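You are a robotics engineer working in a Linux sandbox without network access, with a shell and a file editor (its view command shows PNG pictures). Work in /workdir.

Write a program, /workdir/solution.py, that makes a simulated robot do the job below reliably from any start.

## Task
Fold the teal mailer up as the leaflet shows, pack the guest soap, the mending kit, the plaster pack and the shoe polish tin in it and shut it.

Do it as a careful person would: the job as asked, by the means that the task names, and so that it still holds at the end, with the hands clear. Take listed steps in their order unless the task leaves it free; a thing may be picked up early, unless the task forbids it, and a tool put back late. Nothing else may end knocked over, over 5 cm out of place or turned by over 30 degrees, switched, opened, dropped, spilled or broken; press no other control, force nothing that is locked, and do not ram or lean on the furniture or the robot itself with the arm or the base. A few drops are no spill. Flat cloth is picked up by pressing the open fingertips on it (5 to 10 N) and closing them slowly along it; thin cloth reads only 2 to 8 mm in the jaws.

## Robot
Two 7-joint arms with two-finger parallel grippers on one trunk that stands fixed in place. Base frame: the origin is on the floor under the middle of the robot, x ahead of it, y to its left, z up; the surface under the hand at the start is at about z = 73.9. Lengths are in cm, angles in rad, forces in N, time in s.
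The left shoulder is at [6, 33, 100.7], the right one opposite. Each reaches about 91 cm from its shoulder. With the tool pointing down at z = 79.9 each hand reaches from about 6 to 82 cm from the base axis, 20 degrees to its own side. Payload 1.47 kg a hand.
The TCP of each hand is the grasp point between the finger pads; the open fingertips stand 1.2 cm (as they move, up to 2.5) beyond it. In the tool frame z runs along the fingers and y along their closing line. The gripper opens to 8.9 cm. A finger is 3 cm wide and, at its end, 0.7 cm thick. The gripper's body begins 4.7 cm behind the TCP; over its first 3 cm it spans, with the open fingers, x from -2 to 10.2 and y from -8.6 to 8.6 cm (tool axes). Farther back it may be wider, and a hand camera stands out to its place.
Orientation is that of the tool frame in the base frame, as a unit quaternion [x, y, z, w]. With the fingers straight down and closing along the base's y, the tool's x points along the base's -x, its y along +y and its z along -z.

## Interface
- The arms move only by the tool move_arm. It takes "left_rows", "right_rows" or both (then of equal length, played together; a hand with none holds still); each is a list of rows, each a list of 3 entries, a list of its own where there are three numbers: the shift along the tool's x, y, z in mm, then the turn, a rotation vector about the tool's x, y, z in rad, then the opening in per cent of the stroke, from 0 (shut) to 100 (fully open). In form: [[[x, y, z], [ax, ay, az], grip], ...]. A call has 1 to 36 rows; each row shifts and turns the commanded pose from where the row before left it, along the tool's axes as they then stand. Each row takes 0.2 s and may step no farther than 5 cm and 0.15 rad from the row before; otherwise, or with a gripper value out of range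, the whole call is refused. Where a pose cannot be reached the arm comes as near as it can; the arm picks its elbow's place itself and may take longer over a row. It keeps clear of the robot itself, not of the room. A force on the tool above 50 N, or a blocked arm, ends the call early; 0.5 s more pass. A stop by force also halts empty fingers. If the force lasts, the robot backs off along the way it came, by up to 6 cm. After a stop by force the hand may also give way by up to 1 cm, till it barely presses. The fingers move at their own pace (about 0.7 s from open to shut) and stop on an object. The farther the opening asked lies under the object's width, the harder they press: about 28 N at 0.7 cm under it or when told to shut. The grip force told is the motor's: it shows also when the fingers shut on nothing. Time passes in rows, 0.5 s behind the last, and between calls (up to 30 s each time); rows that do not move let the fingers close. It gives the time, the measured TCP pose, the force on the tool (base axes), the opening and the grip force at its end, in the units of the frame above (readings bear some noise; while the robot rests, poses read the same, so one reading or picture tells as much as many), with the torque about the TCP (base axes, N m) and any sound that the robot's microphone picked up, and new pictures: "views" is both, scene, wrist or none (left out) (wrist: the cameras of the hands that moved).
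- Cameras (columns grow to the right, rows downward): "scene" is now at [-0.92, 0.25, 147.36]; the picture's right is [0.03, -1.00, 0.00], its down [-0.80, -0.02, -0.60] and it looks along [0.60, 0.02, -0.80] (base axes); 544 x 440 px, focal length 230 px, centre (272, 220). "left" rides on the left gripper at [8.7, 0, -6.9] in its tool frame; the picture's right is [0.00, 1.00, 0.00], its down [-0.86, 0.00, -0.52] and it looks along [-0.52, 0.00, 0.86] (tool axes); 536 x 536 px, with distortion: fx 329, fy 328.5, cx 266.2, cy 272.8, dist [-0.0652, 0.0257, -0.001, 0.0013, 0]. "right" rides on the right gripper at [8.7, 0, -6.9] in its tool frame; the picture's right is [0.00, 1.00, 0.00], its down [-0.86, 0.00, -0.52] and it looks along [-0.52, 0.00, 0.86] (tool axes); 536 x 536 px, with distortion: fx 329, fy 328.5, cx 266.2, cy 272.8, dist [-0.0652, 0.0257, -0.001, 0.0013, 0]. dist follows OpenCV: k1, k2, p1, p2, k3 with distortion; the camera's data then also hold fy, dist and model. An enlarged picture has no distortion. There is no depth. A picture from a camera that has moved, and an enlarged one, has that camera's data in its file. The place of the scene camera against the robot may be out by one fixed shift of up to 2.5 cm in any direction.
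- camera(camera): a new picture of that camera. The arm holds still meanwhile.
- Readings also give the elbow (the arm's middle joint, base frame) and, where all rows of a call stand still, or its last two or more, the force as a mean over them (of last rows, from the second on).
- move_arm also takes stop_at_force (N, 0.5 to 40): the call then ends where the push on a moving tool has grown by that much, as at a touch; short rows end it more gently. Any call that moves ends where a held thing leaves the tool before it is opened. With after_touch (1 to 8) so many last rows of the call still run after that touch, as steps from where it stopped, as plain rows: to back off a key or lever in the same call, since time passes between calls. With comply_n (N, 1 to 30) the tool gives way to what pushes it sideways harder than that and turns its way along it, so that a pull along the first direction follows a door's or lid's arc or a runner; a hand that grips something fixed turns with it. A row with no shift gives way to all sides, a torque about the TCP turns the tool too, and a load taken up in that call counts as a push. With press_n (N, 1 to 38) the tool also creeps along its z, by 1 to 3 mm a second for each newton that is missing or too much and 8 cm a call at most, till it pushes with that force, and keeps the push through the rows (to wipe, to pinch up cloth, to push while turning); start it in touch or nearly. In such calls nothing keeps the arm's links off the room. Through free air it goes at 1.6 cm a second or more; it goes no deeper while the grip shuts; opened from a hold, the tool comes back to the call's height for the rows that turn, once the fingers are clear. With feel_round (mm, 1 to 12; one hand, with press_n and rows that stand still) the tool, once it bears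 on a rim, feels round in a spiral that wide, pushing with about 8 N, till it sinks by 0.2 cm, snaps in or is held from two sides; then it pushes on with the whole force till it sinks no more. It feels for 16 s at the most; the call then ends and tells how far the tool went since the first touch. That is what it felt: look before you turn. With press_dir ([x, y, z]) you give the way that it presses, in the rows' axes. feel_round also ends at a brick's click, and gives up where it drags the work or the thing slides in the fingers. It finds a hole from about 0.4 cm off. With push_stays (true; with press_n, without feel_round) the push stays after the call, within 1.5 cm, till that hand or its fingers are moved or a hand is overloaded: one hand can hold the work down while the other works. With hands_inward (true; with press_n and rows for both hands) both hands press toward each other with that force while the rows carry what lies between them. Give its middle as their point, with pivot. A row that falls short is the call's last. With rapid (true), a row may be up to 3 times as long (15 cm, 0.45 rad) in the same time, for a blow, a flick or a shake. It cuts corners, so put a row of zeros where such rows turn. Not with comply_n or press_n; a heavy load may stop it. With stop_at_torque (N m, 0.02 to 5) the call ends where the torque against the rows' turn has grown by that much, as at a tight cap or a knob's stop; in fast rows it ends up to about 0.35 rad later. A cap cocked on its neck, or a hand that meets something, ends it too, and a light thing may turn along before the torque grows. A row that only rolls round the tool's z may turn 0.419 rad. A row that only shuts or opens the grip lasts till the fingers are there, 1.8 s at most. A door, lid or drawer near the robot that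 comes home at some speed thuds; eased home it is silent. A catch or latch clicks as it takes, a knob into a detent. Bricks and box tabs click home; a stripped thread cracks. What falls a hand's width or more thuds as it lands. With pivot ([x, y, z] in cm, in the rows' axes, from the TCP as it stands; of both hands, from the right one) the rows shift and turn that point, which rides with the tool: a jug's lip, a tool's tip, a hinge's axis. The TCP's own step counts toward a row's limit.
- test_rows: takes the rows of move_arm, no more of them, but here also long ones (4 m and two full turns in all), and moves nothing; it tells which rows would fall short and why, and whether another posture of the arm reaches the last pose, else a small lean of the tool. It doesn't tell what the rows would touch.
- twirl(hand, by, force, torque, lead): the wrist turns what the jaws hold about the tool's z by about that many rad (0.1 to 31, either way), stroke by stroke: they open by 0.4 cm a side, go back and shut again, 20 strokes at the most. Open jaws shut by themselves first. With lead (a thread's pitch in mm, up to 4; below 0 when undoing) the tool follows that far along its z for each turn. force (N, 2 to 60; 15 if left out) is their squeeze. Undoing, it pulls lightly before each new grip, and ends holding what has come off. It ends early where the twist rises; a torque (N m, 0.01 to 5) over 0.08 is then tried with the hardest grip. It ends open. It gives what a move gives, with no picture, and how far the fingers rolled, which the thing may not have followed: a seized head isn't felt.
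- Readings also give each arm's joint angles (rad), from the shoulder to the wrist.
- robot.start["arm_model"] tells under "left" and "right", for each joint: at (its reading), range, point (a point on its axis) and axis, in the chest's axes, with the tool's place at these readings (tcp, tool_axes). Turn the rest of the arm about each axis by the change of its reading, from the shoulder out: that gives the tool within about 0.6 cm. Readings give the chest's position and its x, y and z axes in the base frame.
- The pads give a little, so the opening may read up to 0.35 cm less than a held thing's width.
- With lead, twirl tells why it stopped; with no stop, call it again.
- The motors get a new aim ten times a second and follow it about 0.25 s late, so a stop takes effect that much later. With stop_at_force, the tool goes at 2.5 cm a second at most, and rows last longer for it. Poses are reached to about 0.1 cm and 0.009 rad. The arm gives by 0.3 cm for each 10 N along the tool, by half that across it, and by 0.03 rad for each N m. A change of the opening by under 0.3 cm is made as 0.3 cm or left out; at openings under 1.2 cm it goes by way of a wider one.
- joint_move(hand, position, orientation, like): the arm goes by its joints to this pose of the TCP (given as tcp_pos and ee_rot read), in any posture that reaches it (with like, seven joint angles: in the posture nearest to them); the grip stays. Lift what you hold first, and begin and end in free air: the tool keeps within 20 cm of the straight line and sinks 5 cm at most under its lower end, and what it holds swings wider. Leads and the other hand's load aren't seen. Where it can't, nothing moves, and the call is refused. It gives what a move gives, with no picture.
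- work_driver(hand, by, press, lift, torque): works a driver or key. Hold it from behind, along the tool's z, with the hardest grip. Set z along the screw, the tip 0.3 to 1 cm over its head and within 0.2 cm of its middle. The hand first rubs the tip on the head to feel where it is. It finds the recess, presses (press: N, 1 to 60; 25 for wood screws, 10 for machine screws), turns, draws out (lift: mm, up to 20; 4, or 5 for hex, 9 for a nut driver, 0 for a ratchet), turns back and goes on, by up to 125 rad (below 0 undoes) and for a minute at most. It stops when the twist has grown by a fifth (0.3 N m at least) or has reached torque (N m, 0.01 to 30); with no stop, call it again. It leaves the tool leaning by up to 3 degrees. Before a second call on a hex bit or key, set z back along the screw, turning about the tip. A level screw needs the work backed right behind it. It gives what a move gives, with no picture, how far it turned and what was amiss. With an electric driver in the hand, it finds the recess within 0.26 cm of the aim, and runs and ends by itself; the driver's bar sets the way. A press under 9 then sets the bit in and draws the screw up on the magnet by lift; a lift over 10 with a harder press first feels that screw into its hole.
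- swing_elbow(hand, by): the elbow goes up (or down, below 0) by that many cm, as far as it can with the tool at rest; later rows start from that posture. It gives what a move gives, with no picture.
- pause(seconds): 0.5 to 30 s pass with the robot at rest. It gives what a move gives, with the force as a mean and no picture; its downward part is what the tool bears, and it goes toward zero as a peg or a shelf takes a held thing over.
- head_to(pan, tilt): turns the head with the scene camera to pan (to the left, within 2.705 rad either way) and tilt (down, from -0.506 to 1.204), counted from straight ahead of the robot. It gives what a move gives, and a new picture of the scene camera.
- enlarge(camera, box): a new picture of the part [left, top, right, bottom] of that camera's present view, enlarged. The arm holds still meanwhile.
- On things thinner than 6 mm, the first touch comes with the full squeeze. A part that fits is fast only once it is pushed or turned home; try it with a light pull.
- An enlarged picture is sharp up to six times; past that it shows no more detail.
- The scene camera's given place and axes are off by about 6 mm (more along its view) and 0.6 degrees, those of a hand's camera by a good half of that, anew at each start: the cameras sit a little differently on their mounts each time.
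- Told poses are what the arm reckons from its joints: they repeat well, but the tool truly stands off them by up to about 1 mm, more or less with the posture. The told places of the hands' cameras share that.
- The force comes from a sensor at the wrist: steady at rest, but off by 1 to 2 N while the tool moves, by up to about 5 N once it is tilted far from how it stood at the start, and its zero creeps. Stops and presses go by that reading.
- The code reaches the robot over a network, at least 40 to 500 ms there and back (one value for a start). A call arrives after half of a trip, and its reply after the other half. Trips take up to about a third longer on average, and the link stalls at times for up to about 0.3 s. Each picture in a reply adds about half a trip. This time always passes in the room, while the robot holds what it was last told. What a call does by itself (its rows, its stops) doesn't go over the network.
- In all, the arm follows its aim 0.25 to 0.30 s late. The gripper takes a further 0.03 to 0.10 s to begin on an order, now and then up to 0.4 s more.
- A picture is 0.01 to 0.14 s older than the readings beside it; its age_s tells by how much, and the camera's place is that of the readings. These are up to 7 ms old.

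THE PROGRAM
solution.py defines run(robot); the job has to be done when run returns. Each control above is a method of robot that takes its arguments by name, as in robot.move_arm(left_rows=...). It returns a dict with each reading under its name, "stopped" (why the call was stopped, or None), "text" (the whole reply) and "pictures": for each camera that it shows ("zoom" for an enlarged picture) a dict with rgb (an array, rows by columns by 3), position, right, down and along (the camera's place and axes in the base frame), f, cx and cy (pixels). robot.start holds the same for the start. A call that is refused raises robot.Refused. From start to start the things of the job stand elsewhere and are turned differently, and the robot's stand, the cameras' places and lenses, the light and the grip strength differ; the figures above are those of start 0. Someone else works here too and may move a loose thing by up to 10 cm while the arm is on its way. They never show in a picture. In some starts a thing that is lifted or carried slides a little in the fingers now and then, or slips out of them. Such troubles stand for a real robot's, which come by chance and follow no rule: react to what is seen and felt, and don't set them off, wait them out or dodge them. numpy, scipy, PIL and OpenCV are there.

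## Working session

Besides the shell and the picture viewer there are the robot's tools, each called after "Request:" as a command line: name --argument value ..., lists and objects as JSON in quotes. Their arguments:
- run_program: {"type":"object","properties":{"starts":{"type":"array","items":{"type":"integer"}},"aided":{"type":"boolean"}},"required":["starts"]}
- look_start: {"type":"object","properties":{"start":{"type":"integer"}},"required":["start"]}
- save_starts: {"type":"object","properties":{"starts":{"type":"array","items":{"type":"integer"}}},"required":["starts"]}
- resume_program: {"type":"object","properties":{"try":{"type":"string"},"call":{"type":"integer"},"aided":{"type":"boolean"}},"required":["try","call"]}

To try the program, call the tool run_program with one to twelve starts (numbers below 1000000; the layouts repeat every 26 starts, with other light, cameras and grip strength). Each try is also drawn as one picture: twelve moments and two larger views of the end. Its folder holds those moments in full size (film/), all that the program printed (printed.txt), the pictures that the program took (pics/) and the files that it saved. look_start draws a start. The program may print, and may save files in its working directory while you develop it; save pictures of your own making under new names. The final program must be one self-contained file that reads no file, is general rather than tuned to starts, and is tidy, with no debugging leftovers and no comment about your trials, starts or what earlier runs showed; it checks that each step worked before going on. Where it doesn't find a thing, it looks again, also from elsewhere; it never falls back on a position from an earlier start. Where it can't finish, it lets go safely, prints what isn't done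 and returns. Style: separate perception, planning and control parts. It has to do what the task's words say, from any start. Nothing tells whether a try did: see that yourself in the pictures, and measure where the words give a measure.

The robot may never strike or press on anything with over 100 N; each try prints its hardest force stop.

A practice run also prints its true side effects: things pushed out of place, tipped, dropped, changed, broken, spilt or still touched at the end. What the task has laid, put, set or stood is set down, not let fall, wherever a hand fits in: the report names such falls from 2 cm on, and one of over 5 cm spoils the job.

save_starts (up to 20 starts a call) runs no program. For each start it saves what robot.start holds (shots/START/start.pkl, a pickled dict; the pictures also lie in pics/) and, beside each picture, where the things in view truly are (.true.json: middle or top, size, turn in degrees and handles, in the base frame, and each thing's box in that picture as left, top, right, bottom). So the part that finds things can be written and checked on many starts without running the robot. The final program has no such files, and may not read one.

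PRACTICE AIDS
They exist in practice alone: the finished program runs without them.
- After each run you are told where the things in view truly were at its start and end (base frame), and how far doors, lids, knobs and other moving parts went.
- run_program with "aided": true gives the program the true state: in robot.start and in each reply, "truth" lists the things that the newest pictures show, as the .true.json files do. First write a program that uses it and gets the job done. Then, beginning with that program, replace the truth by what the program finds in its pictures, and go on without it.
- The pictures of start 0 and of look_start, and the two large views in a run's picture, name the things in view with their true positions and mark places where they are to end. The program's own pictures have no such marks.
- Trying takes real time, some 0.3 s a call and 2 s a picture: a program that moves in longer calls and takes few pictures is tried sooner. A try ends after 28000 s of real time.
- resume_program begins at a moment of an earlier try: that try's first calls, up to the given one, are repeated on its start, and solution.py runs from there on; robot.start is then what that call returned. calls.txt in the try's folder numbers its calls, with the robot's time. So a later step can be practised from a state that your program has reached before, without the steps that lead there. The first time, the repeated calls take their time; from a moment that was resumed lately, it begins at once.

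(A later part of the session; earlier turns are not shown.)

View /tmp/ends065.png

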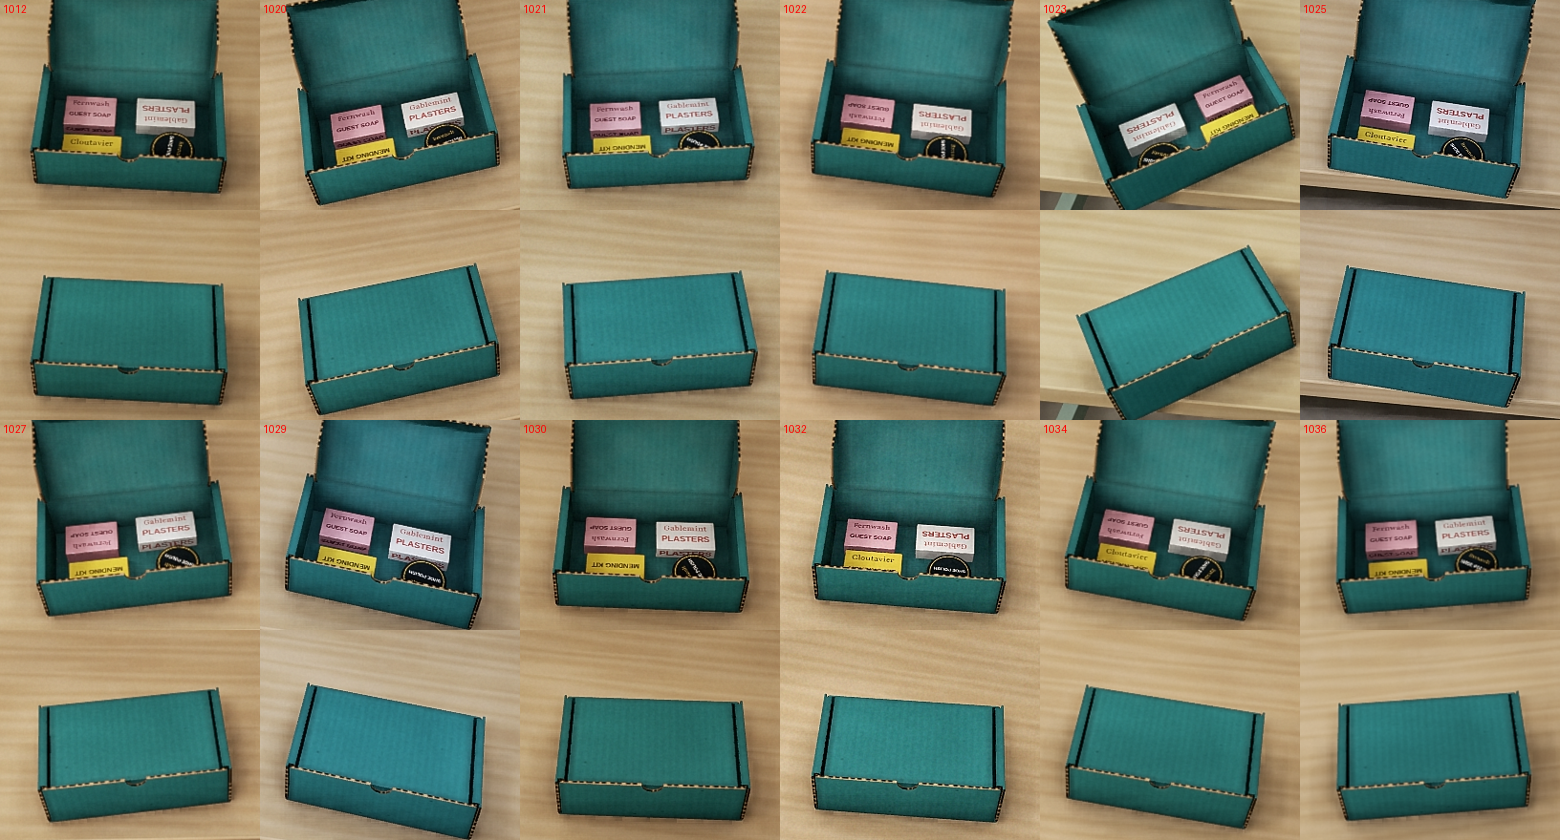

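```bash
cd /workdir; grep -niE "\b(trial|debug|todo|tried|practice|earlier|start [0-9]|run [0-9]|layout)" solution.py | head; grep -nE "^\s*#" solution.py | grep -v "=====" | cut -c1-150
```

```text
697:        tried = []
704:            tried.append((score.max(), replace(place, origin=place.origin + shifts[score.argmax(), 0], yaw=yaw)))
705:        sharpness, place = max(tried, key=lambda entry: entry[0])
19:# Geometry: the mailer, the hands and frames on the table
338:# Colours are ranges of how much pinker, yellower and lighter than the table's wood something is.
354:# Perception: what the pictures show
761:# Planning: where the mailer, the goods and the hands are to go
780:# With the wrist close before the chest, only this posture keeps the elbow away from the head.
805:# ---- Sliding the flat blank: a shut fingertip stands in each of two opposite notches of its outline ----
874:# ---- The goods ----
946:# For each row of goods in the mailer: its u, and how far the hand leans away from the lid to reach it.
1028:# ---- Folding: the poses are given for a hand on its own side of the mailer ----
1030:# The states in which the folds may be found when a step has been cut short.
1092:# For each ear: the spot that the fingertips push, and how the hand leans at three angles of the fold.
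1142:# The stages in which a side wall is rolled: roll, lean, width and lever.
1189:# The stages in which the lid is shut, as lid_push and then lid_press take them.
1212:# Control: moving the hands, taking pictures and the steps of the job
1281:                # Card that gives way between the jaws reads as a lost grip: go on from where the call ended.
1391:# What the fits raise on a picture that shows nothing of what they look for.
1445:    # ---- Looking ----
1584:    # ---- Moves that many steps share ----
1643:    # ---- Making room ----
1757:    # ---- Folding ----
1974:    # ---- Packing and shutting ----
```

Request:
run_program --starts '[2002,2003,2004,2005,2006,2012,2014,2016,2019,2021,2023,2025]'

```text
start 2002: the program ran to its end; ended at 865 s after 327 calls; force stops 0; side effects: none; picture: runs/066_start2002/film.png
truly, at the start (base frame, cm): teal mailer middle [50.1, 3.7, 74.5], turned -86.0 degrees; guest soap middle [52.0, 36.0, 75.3], turned 112.0 degrees; teal mailer inside top [50.5, 3.7, 74.7], turned -86.0 degrees; mending kit middle [61.9, 24.0, 75.2], turned 136.0 degrees; plaster pack middle [44.0, -29.6, 75.2], turned -74.0 degrees; shoe polish tin middle [64.4, -31.6, 75.2], turned -98.0 degrees; teal mailer right front ear middle [42.7, -8.5, 74.5], turned to -0.0 degrees (shut 90.0, open 0.0); teal mailer right wall top middle [51.3, -12.3, 74.5], turned to 0.0 degrees (shut 90.0, open 0.0); teal mailer right inner wall middle [51.5, -15.6, 74.5], turned to 0.0 degrees (shut 90.0, open 0.0); teal mailer right outer wall middle [51.0, -8.9, 74.5], turned to -0.0 degrees (shut 90.0, open 0.0); teal mailer left front ear middle [41.0, 14.7, 74.5], turned to -0.0 degrees (shut 90.0, open 0.0); teal mailer left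 outer wall middle [49.2, 16.3, 74.5], turned to -0.0 degrees (shut 90.0, open 0.0); teal mailer left wall top middle [49.0, 19.7, 74.5], turned to 0.0 degrees (shut 90.0, open 0.0); teal mailer left inner wall middle [48.8, 23.0, 74.5], turned to 0.0 degrees (shut 90.0, open 0.0); teal mailer right back ear middle [59.2, -7.3, 74.5], turned to 0.0 degrees (shut 90.0, open 0.0); teal mailer front wall middle [41.7, 3.1, 74.5], turned to 0.0 degrees (shut 90.0, open 0.0)
truly, at the end (base frame, cm): teal mailer middle [52.0, 0.1, 74.5], turned -88.0 degrees; mending kit middle [49.9, 3.9, 75.5], turned 92.0 degrees; teal mailer left wall top middle [51.7, 9.4, 80.6], turned to 92.0 degrees (shut 90.0, open 0.0); teal mailer right wall top middle [52.4, -9.1, 80.6], turned to 92.8 degrees (shut 90.0, open 0.0); teal mailer left outer wall middle [51.6, 9.7, 77.6], turned to 89.6 degrees (shut 90.0, open 0.0); teal mailer right outer wall middle [52.4, -9.5, 77.6], turned to 89.6 degrees (shut 90.0, open 0.0); teal mailer left inner wall middle [51.7, 9.0, 77.6], turned to 87.3 degrees (shut 90.0, open 0.0); teal mailer right inner wall middle [52.4, -8.8, 77.6], turned to 86.5 degrees (shut 90.0, open 0.0); teal mailer left lid wing middle [51.8, 8.5, 78.2], turned to 92.5 degrees (shut 90.0, open 0.0); teal mailer right lid wing middle [52.5, -8.2, 78.2], turned to 92.0 degrees (shut 90.0, open 0.0)
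truly, parts that move: teal mailer right front ear turns from 90 (shut) to 0 (open) degrees: -0 at the start, -28.2 to 172 on the way, 89.5 at the end; teal mailer right wall top turns from 90 (shut) to 0 (open) degrees: 0 at the start, 0 to 98.1 on the way, 92.8 at the end; teal mailer right inner wall turns from 90 (shut) to 0 (open) degrees: 0 at the start, 0 to 109.5 on the way, 86.5 at the end; teal mailer right outer wall turns from 90 (shut) to 0 (open) degrees: -0 at the start, -0 to 90.4 on the way, 89.6 at the end; teal mailer left front ear turns from 90 (shut) to 0 (open) degrees: -0 at the start, -28.2 to 172 on the way, 89.5 at the end; teal mailer left outer wall turns from 90 (shut) to 0 (open) degrees: -0 at the start, -0 to 90.4 on the way, 89.6 at the end; teal mailer left wall top turns from 90 (shut) to 0 (open) degrees: 0 at the start, 0 to 98.5 on the way, 92 at the end; teal mailer left inner wall turns from 90 (shut) to 0 (open) degrees: 0 at the start, 0 to 109.6 on the way, 87.3 at the end
The mailer is folded, packed and shut.

start 2003: the program ran to its end; ended at 722 s after 330 calls; force stops 0; side effects: none; picture: runs/066_start2003/film.png
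truly, at the start (base frame, cm): teal mailer middle [59.8, 0.6, 74.5], turned -113.0 degrees; guest soap middle [62.6, 37.7, 75.2], turned -55.0 degrees; teal mailer inside top [60.2, 0.5, 74.6], turned -113.0 degrees; mending kit middle [82.1, 18.9, 75.2], turned 149.0 degrees; plaster pack middle [67.3, -32.3, 75.2], turned -25.0 degrees; shoe polish tin middle [51.6, -26.3, 75.2], turned 16.0 degrees; teal mailer right inner wall middle [52.4, -17.3, 74.5], turned to 0.0 degrees (shut 90.0, open 0.0); teal mailer right wall top middle [53.6, -14.2, 74.5], turned to 0.0 degrees (shut 90.0, open 0.0); teal mailer right front ear middle [47.7, -6.9, 74.5], turned to -0.0 degrees (shut 90.0, open 0.0); teal mailer right outer wall middle [54.9, -11.1, 74.5], turned to -0.0 degrees (shut 90.0, open 0.0); teal mailer right back ear middle [63.0, -13.3, 74.5], turned to 0.0 degrees (shut 90.0, open 0.0); teal mailer left front ear middle [56.6, 14.5, 74.5], turned to -0.0 degrees (shut 90.0, open 0.0); teal mailer front wall middle [52.0, 3.9, 74.5], turned to 0.0 degrees (shut 90.0, open 0.0); teal mailer left outer wall middle [64.6, 12.3, 74.5], turned to -0.0 degrees (shut 90.0, open 0.0); teal mailer right lid wing middle [71.2, -15.7, 74.5], turned to 0.0 degrees (shut 90.0, open 0.0); teal mailer left wall top middle [65.9, 15.4, 74.5], turned to 0.0 degrees (shut 90.0, open 0.0)
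truly, at the end (base frame, cm): mending kit middle [49.3, 4.0, 75.5], turned 89.0 degrees; teal mailer right wall top middle [51.3, -9.4, 80.6], turned to 92.9 degrees (shut 90.0, open 0.0); teal mailer left wall top middle [51.5, 9.2, 80.6], turned to 92.1 degrees (shut 90.0, open 0.0); teal mailer right outer wall middle [51.3, -9.7, 77.6], turned to 89.6 degrees (shut 90.0, open 0.0); teal mailer left outer wall middle [51.5, 9.5, 77.6], turned to 89.6 degrees (shut 90.0, open 0.0); teal mailer right inner wall middle [51.3, -9.0, 77.6], turned to 86.5 degrees (shut 90.0, open 0.0); teal mailer left inner wall middle [51.5, 8.8, 77.6], turned to 87.2 degrees (shut 90.0, open 0.0); teal mailer right lid wing middle [51.4, -8.5, 78.1], turned to 90.5 degrees (shut 90.0, open 0.0); teal mailer left lid wing middle [51.6, 8.3, 78.1], turned to 90.6 degrees (shut 90.0, open 0.0)
truly, parts that move: teal mailer right inner wall turns from 90 (shut) to 0 (open) degrees: 0 at the start, 0 to 108.9 on the way, 86.5 at the end; teal mailer right wall top turns from 90 (shut) to 0 (open) degrees: 0 at the start, 0 to 98.3 on the way, 92.9 at the end; teal mailer right front ear turns from 90 (shut) to 0 (open) degrees: -0 at the start, -26.2 to 169.8 on the way, 89.5 at the end; teal mailer right outer wall turns from 90 (shut) to 0 (open) degrees: -0 at the start, -0 to 90.4 on the way, 89.6 at the end; teal mailer right back ear turns from 90 (shut) to 0 (open) degrees: 0 at the start, -1 to 164.9 on the way, 89.5 at the end; teal mailer left front ear turns from 90 (shut) to 0 (open) degrees: -0 at the start, -26.2 to 171.7 on the way, 89.5 at the end; teal mailer front wall turns from 90 (shut) to 0 (open) degrees: 0 at the start, 0 to 146.6 on the way, 89.3 at the end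; teal mailer left outer wall turns from 90 (shut) to 0 (open) degrees: -0 at the start, -0 to 90.4 on the way, 89.6 at the end
The mailer is folded, packed and shut.

start 2004: the program ran to its end; ended at 762 s after 340 calls; force stops 0; side effects: none; picture: runs/066_start2004/film.png
truly, at the start (base frame, cm): teal mailer middle [66.5, -2.9, 73.9], turned 99.0 degrees; guest soap middle [72.9, 18.5, 74.6], turned 80.0 degrees; teal mailer inside top [66.1, -3.0, 74.0], turned 99.0 degrees; mending kit middle [72.7, 34.7, 74.6], turned -115.0 degrees; plaster pack middle [64.3, -33.1, 74.6], turned -171.0 degrees; shoe polish tin middle [60.4, -40.6, 74.6], turned -49.0 degrees; teal mailer left lid wing middle [51.6, -16.0, 73.9], turned to 0.0 degrees (shut 90.0, open 0.0); teal mailer tuck flap middle [42.1, -6.7, 73.9], turned to -0.0 degrees (shut 90.0, open 0.0); teal mailer lid middle [49.9, -5.5, 73.9], turned to -0.0 degrees (shut 90.0, open 0.0); teal mailer left back ear middle [60.1, -15.7, 73.9], turned to 0.0 degrees (shut 90.0, open 0.0); teal mailer back wall middle [58.1, -4.2, 73.9], turned to -0.0 degrees (shut 90.0, open 0.0); teal mailer right lid wing middle [48.3, 5.1, 73.9], turned to 0.0 degrees (shut 90.0, open 0.0); teal mailer left wall top middle [68.9, -18.8, 73.9], turned to 0.0 degrees (shut 90.0, open 0.0); teal mailer left outer wall middle [68.4, -15.4, 73.9], turned to -0.0 degrees (shut 90.0, open 0.0); teal mailer left inner wall middle [69.5, -22.0, 73.9], turned to 0.0 degrees (shut 90.0, open 0.0)
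truly, at the end (base frame, cm): teal mailer middle [53.9, -0.1, 73.9], turned -91.0 degrees; mending kit middle [52.0, 4.0, 74.9], turned 88.0 degrees; teal mailer right wall top middle [53.7, -9.3, 80.0], turned to 92.8 degrees (shut 90.0, open 0.0); teal mailer left wall top middle [54.1, 9.2, 80.0], turned to 86.0 degrees (shut 90.0, open 0.0); teal mailer right outer wall middle [53.7, -9.7, 77.0], turned to 89.6 degrees (shut 90.0, open 0.0); teal mailer left outer wall middle [54.1, 9.6, 77.0], turned to 89.6 degrees (shut 90.0, open 0.0); teal mailer right inner wall middle [53.7, -8.9, 76.9], turned to 86.5 degrees (shut 90.0, open 0.0); teal mailer left inner wall middle [54.1, 8.8, 77.0], turned to 93.3 degrees (shut 90.0, open 0.0); teal mailer right lid wing middle [53.9, -8.5, 77.5], turned to 90.7 degrees (shut 90.0, open 0.0); teal mailer left lid wing middle [54.2, 8.4, 77.5], turned to 90.6 degrees (shut 90.0, open 0.0)
truly, parts that move: teal mailer left lid wing turns from 90 (shut) to 0 (open) degrees: 0 at the start, -0.4 to 172 on the way, 90.6 at the end; teal mailer tuck flap turns from 90 (shut) to 0 (open) degrees: -0 at the start, -0 to 110.3 on the way, 88.1 at the end; teal mailer lid turns from 90 (shut) to 0 (open) degrees: -0 at the start, -26 to 91.5 on the way, 91.5 at the end; teal mailer left back ear turns from 90 (shut) to 0 (open) degrees: 0 at the start, -1.1 to 171.8 on the way, 89.5 at the end; teal mailer back wall turns from 90 (shut) to 0 (open) degrees: -0 at the start, -0.2 to 91.3 on the way, 91 at the end; teal mailer right lid wing turns from 90 (shut) to 0 (open) degrees: 0 at the start, -5.3 to 172 on the way, 90.7 at the end; teal mailer left wall top turns from 90 (shut) to 0 (open) degrees: 0 at the start, 0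 to 89.4 on the way, 86 at the end; teal mailer left outer wall turns from 90 (shut) to 0 (open) degrees: -0 at the start, -0 to 91 on the way, 89.6 at the end
The mailer is folded, packed and shut.

start 2005: the program ran to its end; ended at 750 s after 328 calls; force stops 0; side effects: none; picture: runs/066_start2005/film.png
truly, at the start (base frame, cm): teal mailer middle [55.9, -7.3, 74.9], turned -88.0 degrees; guest soap middle [53.7, 21.1, 75.6], turned -120.0 degrees; teal mailer inside top [56.3, -7.2, 75.0], turned -88.0 degrees; mending kit middle [80.1, 25.5, 75.6], turned 43.0 degrees; plaster pack middle [51.2, -49.0, 75.6], turned 21.0 degrees; shoe polish tin middle [60.1, -41.2, 75.6], turned -43.0 degrees; teal mailer left front ear middle [47.2, 4.1, 74.9], turned to -0.0 degrees (shut 90.0, open 0.0); teal mailer left wall top middle [55.4, 8.8, 74.9], turned to 0.0 degrees (shut 90.0, open 0.0); teal mailer left outer wall middle [55.5, 5.4, 74.9], turned to -0.0 degrees (shut 90.0, open 0.0); teal mailer left inner wall middle [55.3, 12.1, 74.9], turned to 0.0 degrees (shut 90.0, open 0.0); teal mailer left back ear middle [63.8, 4.6, 74.9], turned to 0.0 degrees (shut 90.0, open 0.0); teal mailer front wall middle [47.5, -7.5, 74.9], turned to 0.0 degrees (shut 90.0, open 0.0); teal mailer back wall middle [64.4, -7.0, 74.9], turned to -0.0 degrees (shut 90.0, open 0.0); teal mailer right front ear middle [48.0, -19.1, 74.9], turned to -0.0 degrees (shut 90.0, open 0.0); teal mailer left lid wing middle [72.3, 4.0, 74.9], turned to 0.0 degrees (shut 90.0, open 0.0); teal mailer right wall top middle [56.4, -23.3, 74.9], turned to 0.0 degrees (shut 90.0, open 0.0)
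truly, at the end (base frame, cm): teal mailer middle [51.9, -0.1, 74.9], turned -90.0 degrees; mending kit middle [49.6, 3.7, 75.9], turned -90.0 degrees; teal mailer right wall top middle [52.0, -9.4, 81.0], turned to 92.9 degrees (shut 90.0, open 0.0); teal mailer left wall top middle [51.9, 9.2, 81.0], turned to 92.0 degrees (shut 90.0, open 0.0); teal mailer right outer wall middle [52.0, -9.7, 78.0], turned to 89.6 degrees (shut 90.0, open 0.0); teal mailer left outer wall middle [51.9, 9.5, 78.0], turned to 89.6 degrees (shut 90.0, open 0.0); teal mailer right inner wall middle [52.0, -9.0, 78.0], turned to 86.5 degrees (shut 90.0, open 0.0); teal mailer right lid wing middle [52.1, -8.5, 78.5], turned to 91.3 degrees (shut 90.0, open 0.0); teal mailer left inner wall middle [51.9, 8.8, 78.0], turned to 87.3 degrees (shut 90.0, open 0.0); teal mailer left lid wing middle [52.0, 8.3, 78.5], turned to 90.9 degrees (shut 90.0, open 0.0)
truly, parts that move: teal mailer left front ear turns from 90 (shut) to 0 (open) degrees: -0 at the start, -25.7 to 172 on the way, 89.5 at the end; teal mailer left wall top turns from 90 (shut) to 0 (open) degrees: 0 at the start, 0 to 98.4 on the way, 92 at the end; teal mailer left outer wall turns from 90 (shut) to 0 (open) degrees: -0 at the start, -0 to 90.4 on the way, 89.6 at the end; teal mailer left inner wall turns from 90 (shut) to 0 (open) degrees: 0 at the start, 0 to 108.7 on the way, 87.3 at the end; teal mailer left back ear turns from 90 (shut) to 0 (open) degrees: 0 at the start, -1 to 161.5 on the way, 89.5 at the end; teal mailer front wall turns from 90 (shut) to 0 (open) degrees: 0 at the start, 0 to 146.4 on the way, 89.3 at the end; teal mailer back wall turns from 90 (shut) to 0 (open) degrees: -0 at the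 start, -0.1 to 91.3 on the way, 91 at the end; teal mailer right front ear turns from 90 (shut) to 0 (open) degrees: -0 at the start, -25.7 to 172 on the way, 89.5 at the end
The mailer is folded, packed and shut.

start 2006: the program ran to its end; ended at 922 s after 362 calls; force stops 0; side effects: none; picture: runs/066_start2006/film.png
truly, at the start (base frame, cm): teal mailer middle [59.0, 8.1, 73.6], turned 140.0 degrees; guest soap middle [52.4, 38.3, 74.3], turned -27.0 degrees; teal mailer inside top [58.7, 7.8, 73.7], turned 140.0 degrees; mending kit middle [75.1, 42.7, 74.3], turned -140.0 degrees; plaster pack middle [65.7, -15.0, 74.3], turned 115.0 degrees; shoe polish tin middle [57.9, -20.7, 74.3], turned 37.0 degrees; teal mailer lid middle [48.1, -4.7, 73.6], turned to -0.0 degrees (shut 90.0, open 0.0); teal mailer tuck flap middle [43.0, -10.7, 73.6], turned to -0.0 degrees (shut 90.0, open 0.0); teal mailer left lid wing middle [56.3, -11.6, 73.6], turned to 0.0 degrees (shut 90.0, open 0.0); teal mailer back wall middle [53.5, 1.6, 73.6], turned to -0.0 degrees (shut 90.0, open 0.0); teal mailer left back ear middle [62.5, -5.8, 73.6], turned to 0.0 degrees (shut 90.0, open 0.0); teal mailer right lid wing middle [40.0, 2.2, 73.6], turned to 0.0 degrees (shut 90.0, open 0.0); teal mailer right back ear middle [44.7, 9.2, 73.6], turned to 0.0 degrees (shut 90.0, open 0.0); teal mailer right inner wall middle [44.2, 20.6, 73.6], turned to 0.0 degrees (shut 90.0, open 0.0); teal mailer left outer wall middle [68.6, -0.1, 73.6], turned to -0.0 degrees (shut 90.0, open 0.0); teal mailer right wall top middle [46.7, 18.4, 73.6], turned to 0.0 degrees (shut 90.0, open 0.0)
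truly, at the end (base frame, cm): teal mailer middle [51.5, 0.1, 73.6], turned -90.0 degrees; mending kit middle [50.2, 4.2, 74.6], turned -91.0 degrees; teal mailer left wall top middle [51.6, 9.4, 79.7], turned to 92.1 degrees (shut 90.0, open 0.0); teal mailer right wall top middle [51.5, -9.2, 79.7], turned to 92.8 degrees (shut 90.0, open 0.0); teal mailer left outer wall middle [51.6, 9.7, 76.7], turned to 89.6 degrees (shut 90.0, open 0.0); teal mailer right outer wall middle [51.5, -9.5, 76.7], turned to 89.6 degrees (shut 90.0, open 0.0); teal mailer left inner wall middle [51.6, 9.0, 76.7], turned to 87.2 degrees (shut 90.0, open 0.0); teal mailer left lid wing middle [51.7, 8.5, 77.2], turned to 91.8 degrees (shut 90.0, open 0.0); teal mailer right inner wall middle [51.5, -8.8, 76.7], turned to 86.5 degrees (shut 90.0, open 0.0); teal mailer right lid wing middle [51.6, -8.3, 77.2], turned to 92.1 degrees (shut 90.0, open 0.0)
truly, parts that move: teal mailer lid turns from 90 (shut) to 0 (open) degrees: -0 at the start, -28.2 to 91.5 on the way, 91.5 at the end; teal mailer tuck flap turns from 90 (shut) to 0 (open) degrees: -0 at the start, -0 to 114 on the way, 88.1 at the end; teal mailer left lid wing turns from 90 (shut) to 0 (open) degrees: 0 at the start, -1.2 to 172 on the way, 91.8 at the end; teal mailer back wall turns from 90 (shut) to 0 (open) degrees: -0 at the start, -0.6 to 91.3 on the way, 91 at the end; teal mailer left back ear turns from 90 (shut) to 0 (open) degrees: 0 at the start, -1 to 165.1 on the way, 89.5 at the end; teal mailer right lid wing turns from 90 (shut) to 0 (open) degrees: 0 at the start, -5.1 to 172 on the way, 92.1 at the end; teal mailer right back ear turns from 90 (shut) to 0 (open) degrees: 0 at the start, -1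 to 165.6 on the way, 89.5 at the end; teal mailer right inner wall turns from 90 (shut) to 0 (open) degrees: 0 at the start, -0.5 to 108.8 on the way, 86.5 at the end
Setback: something holds the blank back
The mailer is folded, packed and shut.

start 2012: the program ran to its end; ended at 721 s after 332 calls; force stops 0; side effects: none; picture: runs/066_start2012/film.png
truly, at the start (base frame, cm): teal mailer middle [49.5, -8.6, 73.5], turned -107.0 degrees; guest soap middle [57.7, 30.6, 74.3], turned 98.0 degrees; teal mailer inside top [49.9, -8.7, 73.7], turned -107.0 degrees; mending kit middle [71.8, 25.8, 74.2], turned -139.0 degrees; plaster pack middle [45.6, -37.4, 74.2], turned -53.0 degrees; shoe polish tin middle [54.2, -45.2, 74.2], turned 38.0 degrees; teal mailer left front ear middle [45.0, 5.0, 73.5], turned to -0.0 degrees (shut 90.0, open 0.0); teal mailer left wall top middle [54.3, 6.7, 73.5], turned to 0.0 degrees (shut 90.0, open 0.0); teal mailer left outer wall middle [53.3, 3.5, 73.5], turned to -0.0 degrees (shut 90.0, open 0.0); teal mailer left inner wall middle [55.2, 9.9, 73.5], turned to 0.0 degrees (shut 90.0, open 0.0); teal mailer front wall middle [41.5, -6.1, 73.5], turned to 0.0 degrees (shut 90.0, open 0.0); teal mailer left back ear middle [60.9, 0.1, 73.5], turned to 0.0 degrees (shut 90.0, open 0.0); teal mailer back wall middle [57.6, -11.1, 73.5], turned to -0.0 degrees (shut 90.0, open 0.0); teal mailer right outer wall middle [45.8, -20.7, 73.5], turned to -0.0 degrees (shut 90.0, open 0.0); teal mailer right front ear middle [38.1, -17.2, 73.5], turned to -0.0 degrees (shut 90.0, open 0.0); teal mailer right wall top middle [44.8, -23.9, 73.5], turned to 0.0 degrees (shut 90.0, open 0.0)
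truly, at the end (base frame, cm): teal mailer middle [50.7, -0.5, 73.5], turned -91.0 degrees; mending kit middle [48.6, 3.5, 74.5], turned 88.0 degrees; teal mailer right wall top middle [50.6, -9.7, 79.6], turned to 92.9 degrees (shut 90.0, open 0.0); teal mailer left wall top middle [50.9, 8.8, 79.7], turned to 88.7 degrees (shut 90.0, open 0.0); teal mailer right outer wall middle [50.6, -10.1, 76.6], turned to 89.6 degrees (shut 90.0, open 0.0); teal mailer right inner wall middle [50.6, -9.4, 76.6], turned to 86.4 degrees (shut 90.0, open 0.0); teal mailer right lid wing middle [50.7, -8.9, 77.2], turned to 90.5 degrees (shut 90.0, open 0.0); teal mailer left outer wall middle [50.9, 9.1, 76.6], turned to 89.5 degrees (shut 90.0, open 0.0); teal mailer left inner wall middle [50.9, 8.4, 76.7], turned to 90.6 degrees (shut 90.0, open 0.0); teal mailer left lid wing middle [51.0, 8.0, 77.2], turned to 90.6 degrees (shut 90.0, open 0.0)
truly, parts that move: teal mailer left front ear turns from 90 (shut) to 0 (open) degrees: -0 at the start, -26.8 to 172 on the way, 89.5 at the end; teal mailer left wall top turns from 90 (shut) to 0 (open) degrees: 0 at the start, 0 to 91.3 on the way, 88.7 at the end; teal mailer left outer wall turns from 90 (shut) to 0 (open) degrees: -0 at the start, -0 to 90.7 on the way, 89.5 at the end; teal mailer left inner wall turns from 90 (shut) to 0 (open) degrees: 0 at the start, 0 to 109.8 on the way, 90.6 at the end; teal mailer front wall turns from 90 (shut) to 0 (open) degrees: 0 at the start, 0 to 146.8 on the way, 89.3 at the end; teal mailer left back ear turns from 90 (shut) to 0 (open) degrees: 0 at the start, -1 to 162.1 on the way, 89.5 at the end; teal mailer back wall turns from 90 (shut) to 0 (open) degrees: -0 at the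 start, -0.3 to 91.3 on the way, 91.1 at the end; teal mailer right outer wall turns from 90 (shut) to 0 (open) degrees: -0 at the start, -0 to 90.4 on the way, 89.6 at the end
Setback: stopped in row 9 (left hand): the held thing left the tool; the commanded pose is now the measured one
The mailer is folded, packed and shut.

start 2014: the program ran to its end; ended at 756 s after 351 calls; force stops 0; side effects: none; picture: runs/066_start2014/film.png
truly, at the start (base frame, cm): teal mailer middle [58.1, 2.8, 74.4], turned -101.0 degrees; guest soap middle [50.7, 27.0, 75.1], turned -25.0 degrees; teal mailer inside top [58.5, 2.7, 74.5], turned -101.0 degrees; mending kit middle [63.1, 29.6, 75.1], turned 6.0 degrees; plaster pack middle [75.3, -42.8, 75.1], turned -57.0 degrees; shoe polish tin middle [71.5, -27.2, 75.1], turned 129.0 degrees; teal mailer left front ear middle [52.2, 15.8, 74.4], turned to -0.0 degrees (shut 90.0, open 0.0); teal mailer front wall middle [49.8, 4.4, 74.4], turned to 0.0 degrees (shut 90.0, open 0.0); teal mailer left outer wall middle [60.5, 15.2, 74.4], turned to -0.0 degrees (shut 90.0, open 0.0); teal mailer left wall top middle [61.2, 18.5, 74.4], turned to 0.0 degrees (shut 90.0, open 0.0); teal mailer left inner wall middle [61.9, 21.8, 74.4], turned to 0.0 degrees (shut 90.0, open 0.0); teal mailer right front ear middle [47.7, -7.0, 74.4], turned to -0.0 degrees (shut 90.0, open 0.0); teal mailer left back ear middle [68.5, 12.5, 74.4], turned to 0.0 degrees (shut 90.0, open 0.0); teal mailer back wall middle [66.4, 1.1, 74.4], turned to -0.0 degrees (shut 90.0, open 0.0); teal mailer right outer wall middle [55.6, -9.6, 74.4], turned to -0.0 degrees (shut 90.0, open 0.0); teal mailer right wall top middle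 [54.9, -12.9, 74.4], turned to 0.0 degrees (shut 90.0, open 0.0)
truly, at the end (base frame, cm): teal mailer middle [51.6, 0.4, 74.4], turned -89.0 degrees; mending kit middle [49.5, 4.3, 75.4], turned -89.0 degrees; teal mailer left wall top middle [51.4, 9.6, 80.5], turned to 92.2 degrees (shut 90.0, open 0.0); teal mailer right wall top middle [51.8, -8.9, 80.5], turned to 92.8 degrees (shut 90.0, open 0.0); teal mailer left outer wall middle [51.4, 10.0, 77.4], turned to 89.6 degrees (shut 90.0, open 0.0); teal mailer right outer wall middle [51.8, -9.2, 77.4], turned to 89.6 degrees (shut 90.0, open 0.0); teal mailer left inner wall middle [51.4, 9.3, 77.4], turned to 87.1 degrees (shut 90.0, open 0.0); teal mailer left lid wing middle [51.5, 8.8, 78.0], turned to 91.3 degrees (shut 90.0, open 0.0); teal mailer right inner wall middle [51.7, -8.5, 77.4], turned to 86.5 degrees (shut 90.0, open 0.0); teal mailer right lid wing middle [51.9, -8.0, 78.0], turned to 90.8 degrees (shut 90.0, open 0.0)
truly, parts that move: teal mailer left front ear turns from 90 (shut) to 0 (open) degrees: -0 at the start, -26.4 to 172 on the way, 89.5 at the end; teal mailer front wall turns from 90 (shut) to 0 (open) degrees: 0 at the start, 0 to 146.6 on the way, 89.4 at the end; teal mailer left outer wall turns from 90 (shut) to 0 (open) degrees: -0 at the start, -0 to 90.4 on the way, 89.6 at the end; teal mailer left wall top turns from 90 (shut) to 0 (open) degrees: 0 at the start, 0 to 96 on the way, 92.2 at the end; teal mailer left inner wall turns from 90 (shut) to 0 (open) degrees: 0 at the start, 0 to 108.3 on the way, 87.1 at the end; teal mailer right front ear turns from 90 (shut) to 0 (open) degrees: -0 at the start, -26.4 to 172 on the way, 89.5 at the end; teal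 mailer left back ear turns from 90 (shut) to 0 (open) degrees: 0 at the start, -1 to 167.5 on the way, 89.5 at the end; teal mailer back wall turns from 90 (shut) to 0 (open) degrees: -0 at the start, -0.1 to 91.1 on the way, 91 at the end
Setback: stopped in row 13 (right hand): the held thing left the tool; the commanded pose is now the measured one
The mailer is folded, packed and shut.

start 2016: the program ran to its end; ended at 789 s after 342 calls; force stops 0; side effects: none; picture: runs/066_start2016/film.png
truly, at the start (base frame, cm): teal mailer middle [54.3, 11.4, 73.6], turned -110.0 degrees; guest soap middle [73.2, 31.2, 74.4], turned 35.0 degrees; teal mailer inside top [54.7, 11.3, 73.8], turned -110.0 degrees; mending kit middle [54.6, 44.6, 74.3], turned 15.0 degrees; plaster pack middle [52.2, -26.8, 74.3], turned 42.0 degrees; shoe polish tin middle [60.2, -14.2, 74.3], turned -165.0 degrees; teal mailer left front ear middle [50.5, 25.2, 73.6], turned to -0.0 degrees (shut 90.0, open 0.0); teal mailer front wall middle [46.4, 14.3, 73.6], turned to 0.0 degrees (shut 90.0, open 0.0); teal mailer left outer wall middle [58.7, 23.3, 73.6], turned to -0.0 degrees (shut 90.0, open 0.0); teal mailer left wall top middle [59.8, 26.5, 73.6], turned to 0.0 degrees (shut 90.0, open 0.0); teal mailer left inner wall middle [61.0, 29.6, 73.6], turned to 0.0 degrees (shut 90.0, open 0.0); teal mailer right inner wall middle [47.6, -6.7, 73.6], turned to 0.0 degrees (shut 90.0, open 0.0); teal mailer right wall top middle [48.7, -3.6, 73.6], turned to 0.0 degrees (shut 90.0, open 0.0); teal mailer left back ear middle [66.1, 19.4, 73.6], turned to 0.0 degrees (shut 90.0, open 0.0); teal mailer right outer wall middle [49.9, -0.4, 73.6],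 turned to -0.0 degrees (shut 90.0, open 0.0); teal mailer right front ear middle [42.5, 3.4, 73.6], turned to -0.0 degrees (shut 90.0, open 0.0)
truly, at the end (base frame, cm): teal mailer middle [51.8, 0.4, 73.6], turned -90.0 degrees; mending kit middle [49.5, 4.7, 74.6], turned -90.0 degrees; teal mailer left wall top middle [51.8, 9.7, 79.7], turned to 92.1 degrees (shut 90.0, open 0.0); teal mailer right wall top middle [51.9, -8.8, 79.7], turned to 92.8 degrees (shut 90.0, open 0.0); teal mailer left outer wall middle [51.8, 10.0, 76.7], turned to 89.6 degrees (shut 90.0, open 0.0); teal mailer left inner wall middle [51.8, 9.3, 76.7], turned to 87.2 degrees (shut 90.0, open 0.0); teal mailer left lid wing middle [51.9, 8.8, 77.2], turned to 91.3 degrees (shut 90.0, open 0.0); teal mailer right outer wall middle [51.9, -9.2, 76.7], turned to 89.6 degrees (shut 90.0, open 0.0); teal mailer right inner wall middle [51.9, -8.4, 76.7], turned to 86.5 degrees (shut 90.0, open 0.0); teal mailer right lid wing middle [52.0, -8.0, 77.2], turned to 91.3 degrees (shut 90.0, open 0.0)
truly, parts that move: teal mailer left front ear turns from 90 (shut) to 0 (open) degrees: -0 at the start, -27.9 to 170.1 on the way, 89.5 at the end; teal mailer front wall turns from 90 (shut) to 0 (open) degrees: 0 at the start, 0 to 147.2 on the way, 89.3 at the end; teal mailer left outer wall turns from 90 (shut) to 0 (open) degrees: -0 at the start, -0.5 to 90.4 on the way, 89.6 at the end; teal mailer left wall top turns from 90 (shut) to 0 (open) degrees: 0 at the start, 0 to 97.9 on the way, 92.1 at the end; teal mailer left inner wall turns from 90 (shut) to 0 (open) degrees: 0 at the start, 0 to 102.8 on the way, 87.2 at the end; teal mailer right inner wall turns from 90 (shut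) to 0 (open) degrees: 0 at the start, 0 to 109.4 on the way, 86.5 at the end; teal mailer right wall top turns from 90 (shut) to 0 (open) degrees: 0 at the start, 0 to 98.3 on the way, 92.8 at the end; teal mailer left back ear turns from 90 (shut) to 0 (open) degrees: 0 at the start, -1.1 to 166 on the way, 89.5 at the end
The mailer is folded, packed and shut.

start 2019: the program ran to its end; ended at 848 s after 353 calls; force stops 0; side effects: none; picture: runs/066_start2019/film.png
truly, at the start (base frame, cm): teal mailer middle [54.8, 12.8, 73.2], turned -74.0 degrees; guest soap middle [74.5, 49.1, 74.0], turned -60.0 degrees; teal mailer inside top [55.2, 12.9, 73.4], turned -74.0 degrees; mending kit middle [76.8, 34.5, 73.9], turned 6.0 degrees; plaster pack middle [56.7, -29.0, 73.9], turned 56.0 degrees; shoe polish tin middle [70.9, -5.8, 73.9], turned -158.0 degrees; teal mailer right front ear middle [50.1, -0.7, 73.2], turned to -0.0 degrees (shut 90.0, open 0.0); teal mailer right inner wall middle [60.2, -5.8, 73.2], turned to 0.0 degrees (shut 90.0, open 0.0); teal mailer right wall top middle [59.3, -2.6, 73.2], turned to 0.0 degrees (shut 90.0, open 0.0); teal mailer right outer wall middle [58.3, 0.7, 73.2], turned to -0.0 degrees (shut 90.0, open 0.0); teal mailer front wall middle [46.7, 10.4, 73.2], turned to 0.0 degrees (shut 90.0, open 0.0); teal mailer right back ear middle [66.0, 4.0, 73.2], turned to 0.0 degrees (shut 90.0, open 0.0); teal mailer back wall middle [62.9, 15.2, 73.2], turned to -0.0 degrees (shut 90.0, open 0.0); teal mailer left front ear middle [43.5, 21.6, 73.2], turned to -0.0 degrees (shut 90.0, open 0.0); teal mailer right lid wing middle [73.9, 7.2, 73.2], turned to 0.0 degrees (shut 90.0, open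 0.0); teal mailer left outer wall middle [51.2, 24.9, 73.2], turned to -0.0 degrees (shut 90.0, open 0.0)
truly, at the end (base frame, cm): teal mailer middle [52.1, 0.2, 73.2], turned -90.0 degrees; mending kit middle [50.0, 4.4, 74.2], turned -91.0 degrees; teal mailer left wall top middle [52.2, 9.5, 79.3], turned to 92.2 degrees (shut 90.0, open 0.0); teal mailer right wall top middle [52.1, -9.1, 79.3], turned to 92.8 degrees (shut 90.0, open 0.0); teal mailer left outer wall middle [52.2, 9.8, 76.3], turned to 89.6 degrees (shut 90.0, open 0.0); teal mailer right outer wall middle [52.1, -9.4, 76.3], turned to 89.6 degrees (shut 90.0, open 0.0); teal mailer left inner wall middle [52.1, 9.1, 76.3], turned to 87.1 degrees (shut 90.0, open 0.0); teal mailer left lid wing middle [52.3, 8.6, 76.9], turned to 91.9 degrees (shut 90.0, open 0.0); teal mailer right inner wall middle [52.1, -8.7, 76.3], turned to 86.5 degrees (shut 90.0, open 0.0); teal mailer right lid wing middle [52.2, -8.2, 76.9], turned to 91.2 degrees (shut 90.0, open 0.0)
truly, parts that move: teal mailer right front ear turns from 90 (shut) to 0 (open) degrees: -0 at the start, -25.9 to 170 on the way, 89.5 at the end; teal mailer right inner wall turns from 90 (shut) to 0 (open) degrees: 0 at the start, 0 to 109.4 on the way, 86.5 at the end; teal mailer right wall top turns from 90 (shut) to 0 (open) degrees: 0 at the start, 0 to 98.3 on the way, 92.8 at the end; teal mailer right outer wall turns from 90 (shut) to 0 (open) degrees: -0 at the start, -0 to 90.4 on the way, 89.6 at the end; teal mailer front wall turns from 90 (shut) to 0 (open) degrees: 0 at the start, 0 to 146.5 on the way, 89.3 at the end; teal mailer right back ear turns from 90 (shut) to 0 (open) degrees: 0 at the start, -1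 to 165.3 on the way, 89.5 at the end; teal mailer back wall turns from 90 (shut) to 0 (open) degrees: -0 at the start, -0.2 to 91.3 on the way, 91 at the end; teal mailer left front ear turns from 90 (shut) to 0 (open) degrees: -0 at the start, -25.9 to 169.7 on the way, 89.5 at the end
The mailer is folded, packed and shut.

start 2021: the program ran to its end; ended at 827 s after 331 calls; force stops 0; side effects: none; picture: runs/066_start2021/film.png
truly, at the start (base frame, cm): teal mailer middle [55.2, 1.5, 75.1], turned -110.0 degrees; guest soap middle [43.5, 32.1, 75.8], turned -151.0 degrees; teal mailer inside top [55.6, 1.4, 75.2], turned -110.0 degrees; mending kit middle [57.3, 33.4, 75.8], turned -10.0 degrees; plaster pack middle [80.4, -27.0, 75.8], turned 58.0 degrees; shoe polish tin middle [49.8, -34.6, 75.8], turned -72.0 degrees; teal mailer right inner wall middle [48.6, -16.6, 75.1], turned to 0.0 degrees (shut 90.0, open 0.0); teal mailer right wall top middle [49.7, -13.5, 75.1], turned to 0.0 degrees (shut 90.0, open 0.0); teal mailer right front ear middle [43.4, -6.5, 75.1], turned to -0.0 degrees (shut 90.0, open 0.0); teal mailer right outer wall middle [50.9, -10.3, 75.1], turned to -0.0 degrees (shut 90.0, open 0.0); teal mailer left front ear middle [51.4, 15.3, 75.1], turned to -0.0 degrees (shut 90.0, open 0.0); teal mailer right back ear middle [59.0, -12.2, 75.1], turned to 0.0 degrees (shut 90.0, open 0.0); teal mailer front wall middle [47.3, 4.5, 75.1], turned to 0.0 degrees (shut 90.0, open 0.0); teal mailer left outer wall middle [59.6, 13.4, 75.1], turned to -0.0 degrees (shut 90.0, open 0.0); teal mailer left wall top middle [60.8, 16.6, 75.1], turned to 0.0 degrees (shut 90.0, open 0.0); teal mailer left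 inner wall middle [61.9, 19.7, 75.1], turned to 0.0 degrees (shut 90.0, open 0.0)
truly, at the end (base frame, cm): teal mailer middle [52.1, 0.0, 75.1], turned -85.0 degrees; mending kit middle [50.0, 3.8, 76.1], turned -86.0 degrees; teal mailer right wall top middle [52.9, -9.2, 81.2], turned to 92.9 degrees (shut 90.0, open 0.0); teal mailer left wall top middle [51.4, 9.3, 81.2], turned to 92.0 degrees (shut 90.0, open 0.0); teal mailer right outer wall middle [52.9, -9.5, 78.2], turned to 89.6 degrees (shut 90.0, open 0.0); teal mailer left outer wall middle [51.4, 9.6, 78.2], turned to 89.6 degrees (shut 90.0, open 0.0); teal mailer right inner wall middle [52.8, -8.8, 78.1], turned to 86.5 degrees (shut 90.0, open 0.0); teal mailer left inner wall middle [51.4, 8.9, 78.2], turned to 87.4 degrees (shut 90.0, open 0.0); teal mailer left lid wing middle [51.6, 8.4, 78.7], turned to 92.1 degrees (shut 90.0, open 0.0); teal mailer right lid wing middle [52.9, -8.3, 78.7], turned to 92.2 degrees (shut 90.0, open 0.0)
truly, parts that move: teal mailer right inner wall turns from 90 (shut) to 0 (open) degrees: 0 at the start, 0 to 109.1 on the way, 86.5 at the end; teal mailer right wall top turns from 90 (shut) to 0 (open) degrees: 0 at the start, 0 to 98.2 on the way, 92.9 at the end; teal mailer right front ear turns from 90 (shut) to 0 (open) degrees: -0 at the start, -29.1 to 172 on the way, 89.5 at the end; teal mailer right outer wall turns from 90 (shut) to 0 (open) degrees: -0 at the start, -0 to 90.4 on the way, 89.6 at the end; teal mailer left front ear turns from 90 (shut) to 0 (open) degrees: -0 at the start, -29.1 to 172 on the way, 89.5 at the end; teal mailer right back ear turns from 90 (shut) to 0 (open) degrees: 0 at the start, -1.1 to 162.2 on the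 way, 89.5 at the end; teal mailer front wall turns from 90 (shut) to 0 (open) degrees: 0 at the start, 0 to 147.8 on the way, 89.3 at the end; teal mailer left outer wall turns from 90 (shut) to 0 (open) degrees: -0 at the start, -0 to 90.4 on the way, 89.6 at the end
The mailer is folded, packed and shut.

start 2023: the program ran to its end; ended at 809 s after 380 calls; force stops 0; side effects: none; picture: runs/066_start2023/film.png
truly, at the start (base frame, cm): teal mailer middle [55.9, -9.3, 73.2], turned 74.0 degrees; guest soap middle [62.8, 20.2, 73.9], turned -110.0 degrees; teal mailer inside top [55.5, -9.2, 73.3], turned 74.0 degrees; mending kit middle [47.6, 23.9, 73.9], turned 64.0 degrees; plaster pack middle [57.5, -35.8, 73.9], turned -136.0 degrees; shoe polish tin middle [50.7, -44.5, 73.9], turned 103.0 degrees; teal mailer right lid wing middle [42.7, 5.6, 73.2], turned to 0.0 degrees (shut 90.0, open 0.0); teal mailer right back ear middle [51.1, 4.2, 73.2], turned to 0.0 degrees (shut 90.0, open 0.0); teal mailer right wall top middle [60.3, 6.1, 73.2], turned to 0.0 degrees (shut 90.0, open 0.0); teal mailer right inner wall middle [61.3, 9.3, 73.2], turned to 0.0 degrees (shut 90.0, open 0.0); teal mailer left back ear middle [44.7, -18.1, 73.2], turned to 0.0 degrees (shut 90.0, open 0.0); teal mailer lid middle [39.8, -4.6, 73.2], turned to -0.0 degrees (shut 90.0, open 0.0); teal mailer right outer wall middle [59.4, 2.9, 73.2], turned to -0.0 degrees (shut 90.0, open 0.0); teal mailer left lid wing middle [36.8, -14.9, 73.2], turned to 0.0 degrees (shut 90.0, open 0.0); teal mailer back wall middle [47.8, -6.9, 73.2], turned to -0.0 degrees (shut 90.0, open 0.0); teal mailer tuck flap middle [32.2, -2.4, 73.2], turned to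 -0.0 degrees (shut 90.0, open 0.0)
truly, at the end (base frame, cm): mending kit middle [46.9, 3.9, 74.2], turned -89.0 degrees; teal mailer left wall top middle [49.0, 9.3, 79.3], turned to 91.0 degrees (shut 90.0, open 0.0); teal mailer right wall top middle [49.5, -9.2, 79.3], turned to 91.3 degrees (shut 90.0, open 0.0); teal mailer left outer wall middle [49.0, 9.6, 76.3], turned to 89.5 degrees (shut 90.0, open 0.0); teal mailer right outer wall middle [49.5, -9.6, 76.3], turned to 89.6 degrees (shut 90.0, open 0.0); teal mailer left inner wall middle [49.0, 8.9, 76.3], turned to 88.3 degrees (shut 90.0, open 0.0); teal mailer right inner wall middle [49.5, -8.9, 76.3], turned to 88.0 degrees (shut 90.0, open 0.0); teal mailer left lid wing middle [49.1, 8.5, 76.8], turned to 90.4 degrees (shut 90.0, open 0.0); teal mailer right lid wing middle [49.6, -8.4, 76.8], turned to 90.5 degrees (shut 90.0, open 0.0)
truly, parts that move: teal mailer right lid wing turns from 90 (shut) to 0 (open) degrees: 0 at the start, -6.1 to 172 on the way, 90.5 at the end; teal mailer right back ear turns from 90 (shut) to 0 (open) degrees: 0 at the start, -1.1 to 160 on the way, 89.5 at the end; teal mailer right wall top turns from 90 (shut) to 0 (open) degrees: 0 at the start, 0 to 98.1 on the way, 91.3 at the end; teal mailer right inner wall turns from 90 (shut) to 0 (open) degrees: 0 at the start, 0 to 109.8 on the way, 88 at the end; teal mailer left back ear turns from 90 (shut) to 0 (open) degrees: 0 at the start, -1.1 to 163.6 on the way, 89.5 at the end; teal mailer lid turns from 90 (shut) to 0 (open) degrees: -0 at the start, -26.1 to 91.5 on the way, 91.5 at the end; teal mailer right outer wall turns from 90 (shut) to 0 (open) degrees: -0 at the start, -0 to 90.4 on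 the way, 89.6 at the end; teal mailer left lid wing turns from 90 (shut) to 0 (open) degrees: 0 at the start, -1.1 to 172 on the way, 90.4 at the end
The mailer is folded, packed and shut.

start 2025: the program ran to its end; ended at 854 s after 349 calls; force stops 0; side effects: none; picture: runs/066_start2025/film.png
truly, at the start (base frame, cm): teal mailer middle [54.7, -4.7, 73.8], turned -101.0 degrees; guest soap middle [51.5, 32.2, 74.6], turned -75.0 degrees; teal mailer inside top [55.1, -4.8, 74.0], turned -101.0 degrees; mending kit middle [65.2, 21.2, 74.5], turned -85.0 degrees; plaster pack middle [66.2, -27.6, 74.5], turned -46.0 degrees; shoe polish tin middle [51.0, -34.5, 74.5], turned 109.0 degrees; teal mailer right inner wall middle [51.1, -23.8, 73.8], turned to 0.0 degrees (shut 90.0, open 0.0); teal mailer right wall top middle [51.7, -20.5, 73.8], turned to 0.0 degrees (shut 90.0, open 0.0); teal mailer right outer wall middle [52.3, -17.2, 73.8], turned to -0.0 degrees (shut 90.0, open 0.0); teal mailer right front ear middle [44.4, -14.6, 73.8], turned to -0.0 degrees (shut 90.0, open 0.0); teal mailer right back ear middle [60.7, -17.7, 73.8], turned to 0.0 degrees (shut 90.0, open 0.0); teal mailer left front ear middle [48.7, 8.2, 73.8], turned to -0.0 degrees (shut 90.0, open 0.0); teal mailer left wall top middle [57.7, 11.0, 73.8], turned to 0.0 degrees (shut 90.0, open 0.0); teal mailer left inner wall middle [58.3, 14.3, 73.8], turned to 0.0 degrees (shut 90.0, open 0.0); teal mailer front wall middle [46.4, -3.2, 73.8], turned to 0.0 degrees (shut 90.0, open 0.0); teal mailer left outer wall middle [57.1, 7.7, 73.8], turned to -0.0 degrees (shut 90.0, open 0.0)
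truly, at the end (base frame, cm): teal mailer middle [52.1, 0.2, 73.8], turned -93.0 degrees; mending kit middle [50.3, 4.4, 74.8], turned -93.0 degrees; teal mailer left wall top middle [52.6, 9.5, 79.9], turned to 91.8 degrees (shut 90.0, open 0.0); teal mailer right wall top middle [51.7, -9.0, 79.9], turned to 92.7 degrees (shut 90.0, open 0.0); teal mailer left outer wall middle [52.6, 9.8, 76.9], turned to 89.6 degrees (shut 90.0, open 0.0); teal mailer right outer wall middle [51.6, -9.4, 76.9], turned to 89.6 degrees (shut 90.0, open 0.0); teal mailer left inner wall middle [52.5, 9.1, 76.9], turned to 87.5 degrees (shut 90.0, open 0.0); teal mailer left lid wing middle [52.6, 8.6, 77.5], turned to 91.4 degrees (shut 90.0, open 0.0); teal mailer right inner wall middle [51.7, -8.7, 76.9], turned to 86.6 degrees (shut 90.0, open 0.0); teal mailer right lid wing middle [51.8, -8.2, 77.4], turned to 91.4 degrees (shut 90.0, open 0.0)
truly, parts that move: teal mailer right inner wall turns from 90 (shut) to 0 (open) degrees: 0 at the start, 0 to 109.9 on the way, 86.6 at the end; teal mailer right wall top turns from 90 (shut) to 0 (open) degrees: 0 at the start, 0 to 98.1 on the way, 92.7 at the end; teal mailer right outer wall turns from 90 (shut) to 0 (open) degrees: -0 at the start, -0 to 90.4 on the way, 89.6 at the end; teal mailer right front ear turns from 90 (shut) to 0 (open) degrees: -0 at the start, -29.4 to 172 on the way, 89.5 at the end; teal mailer right back ear turns from 90 (shut) to 0 (open) degrees: 0 at the start, -1 to 161.8 on the way, 89.5 at the end; teal mailer left front ear turns from 90 (shut) to 0 (open) degrees: -0 at the start, -29.4 to 172 on the way, 89.5 at the end; teal mailer left wall top turns from 90 (shut) to 0 (open) degrees: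 0 at the start, 0 to 98.2 on the way, 91.8 at the end; teal mailer left inner wall turns from 90 (shut) to 0 (open) degrees: 0 at the start, 0 to 108.9 on the way, 87.5 at the end
Setback: stopped in row 4 (left hand): the held thing left the tool; the commanded pose is now the measured one
Setback: the guest soap is not seen from the hand
The mailer is folded, packed and shut.
```

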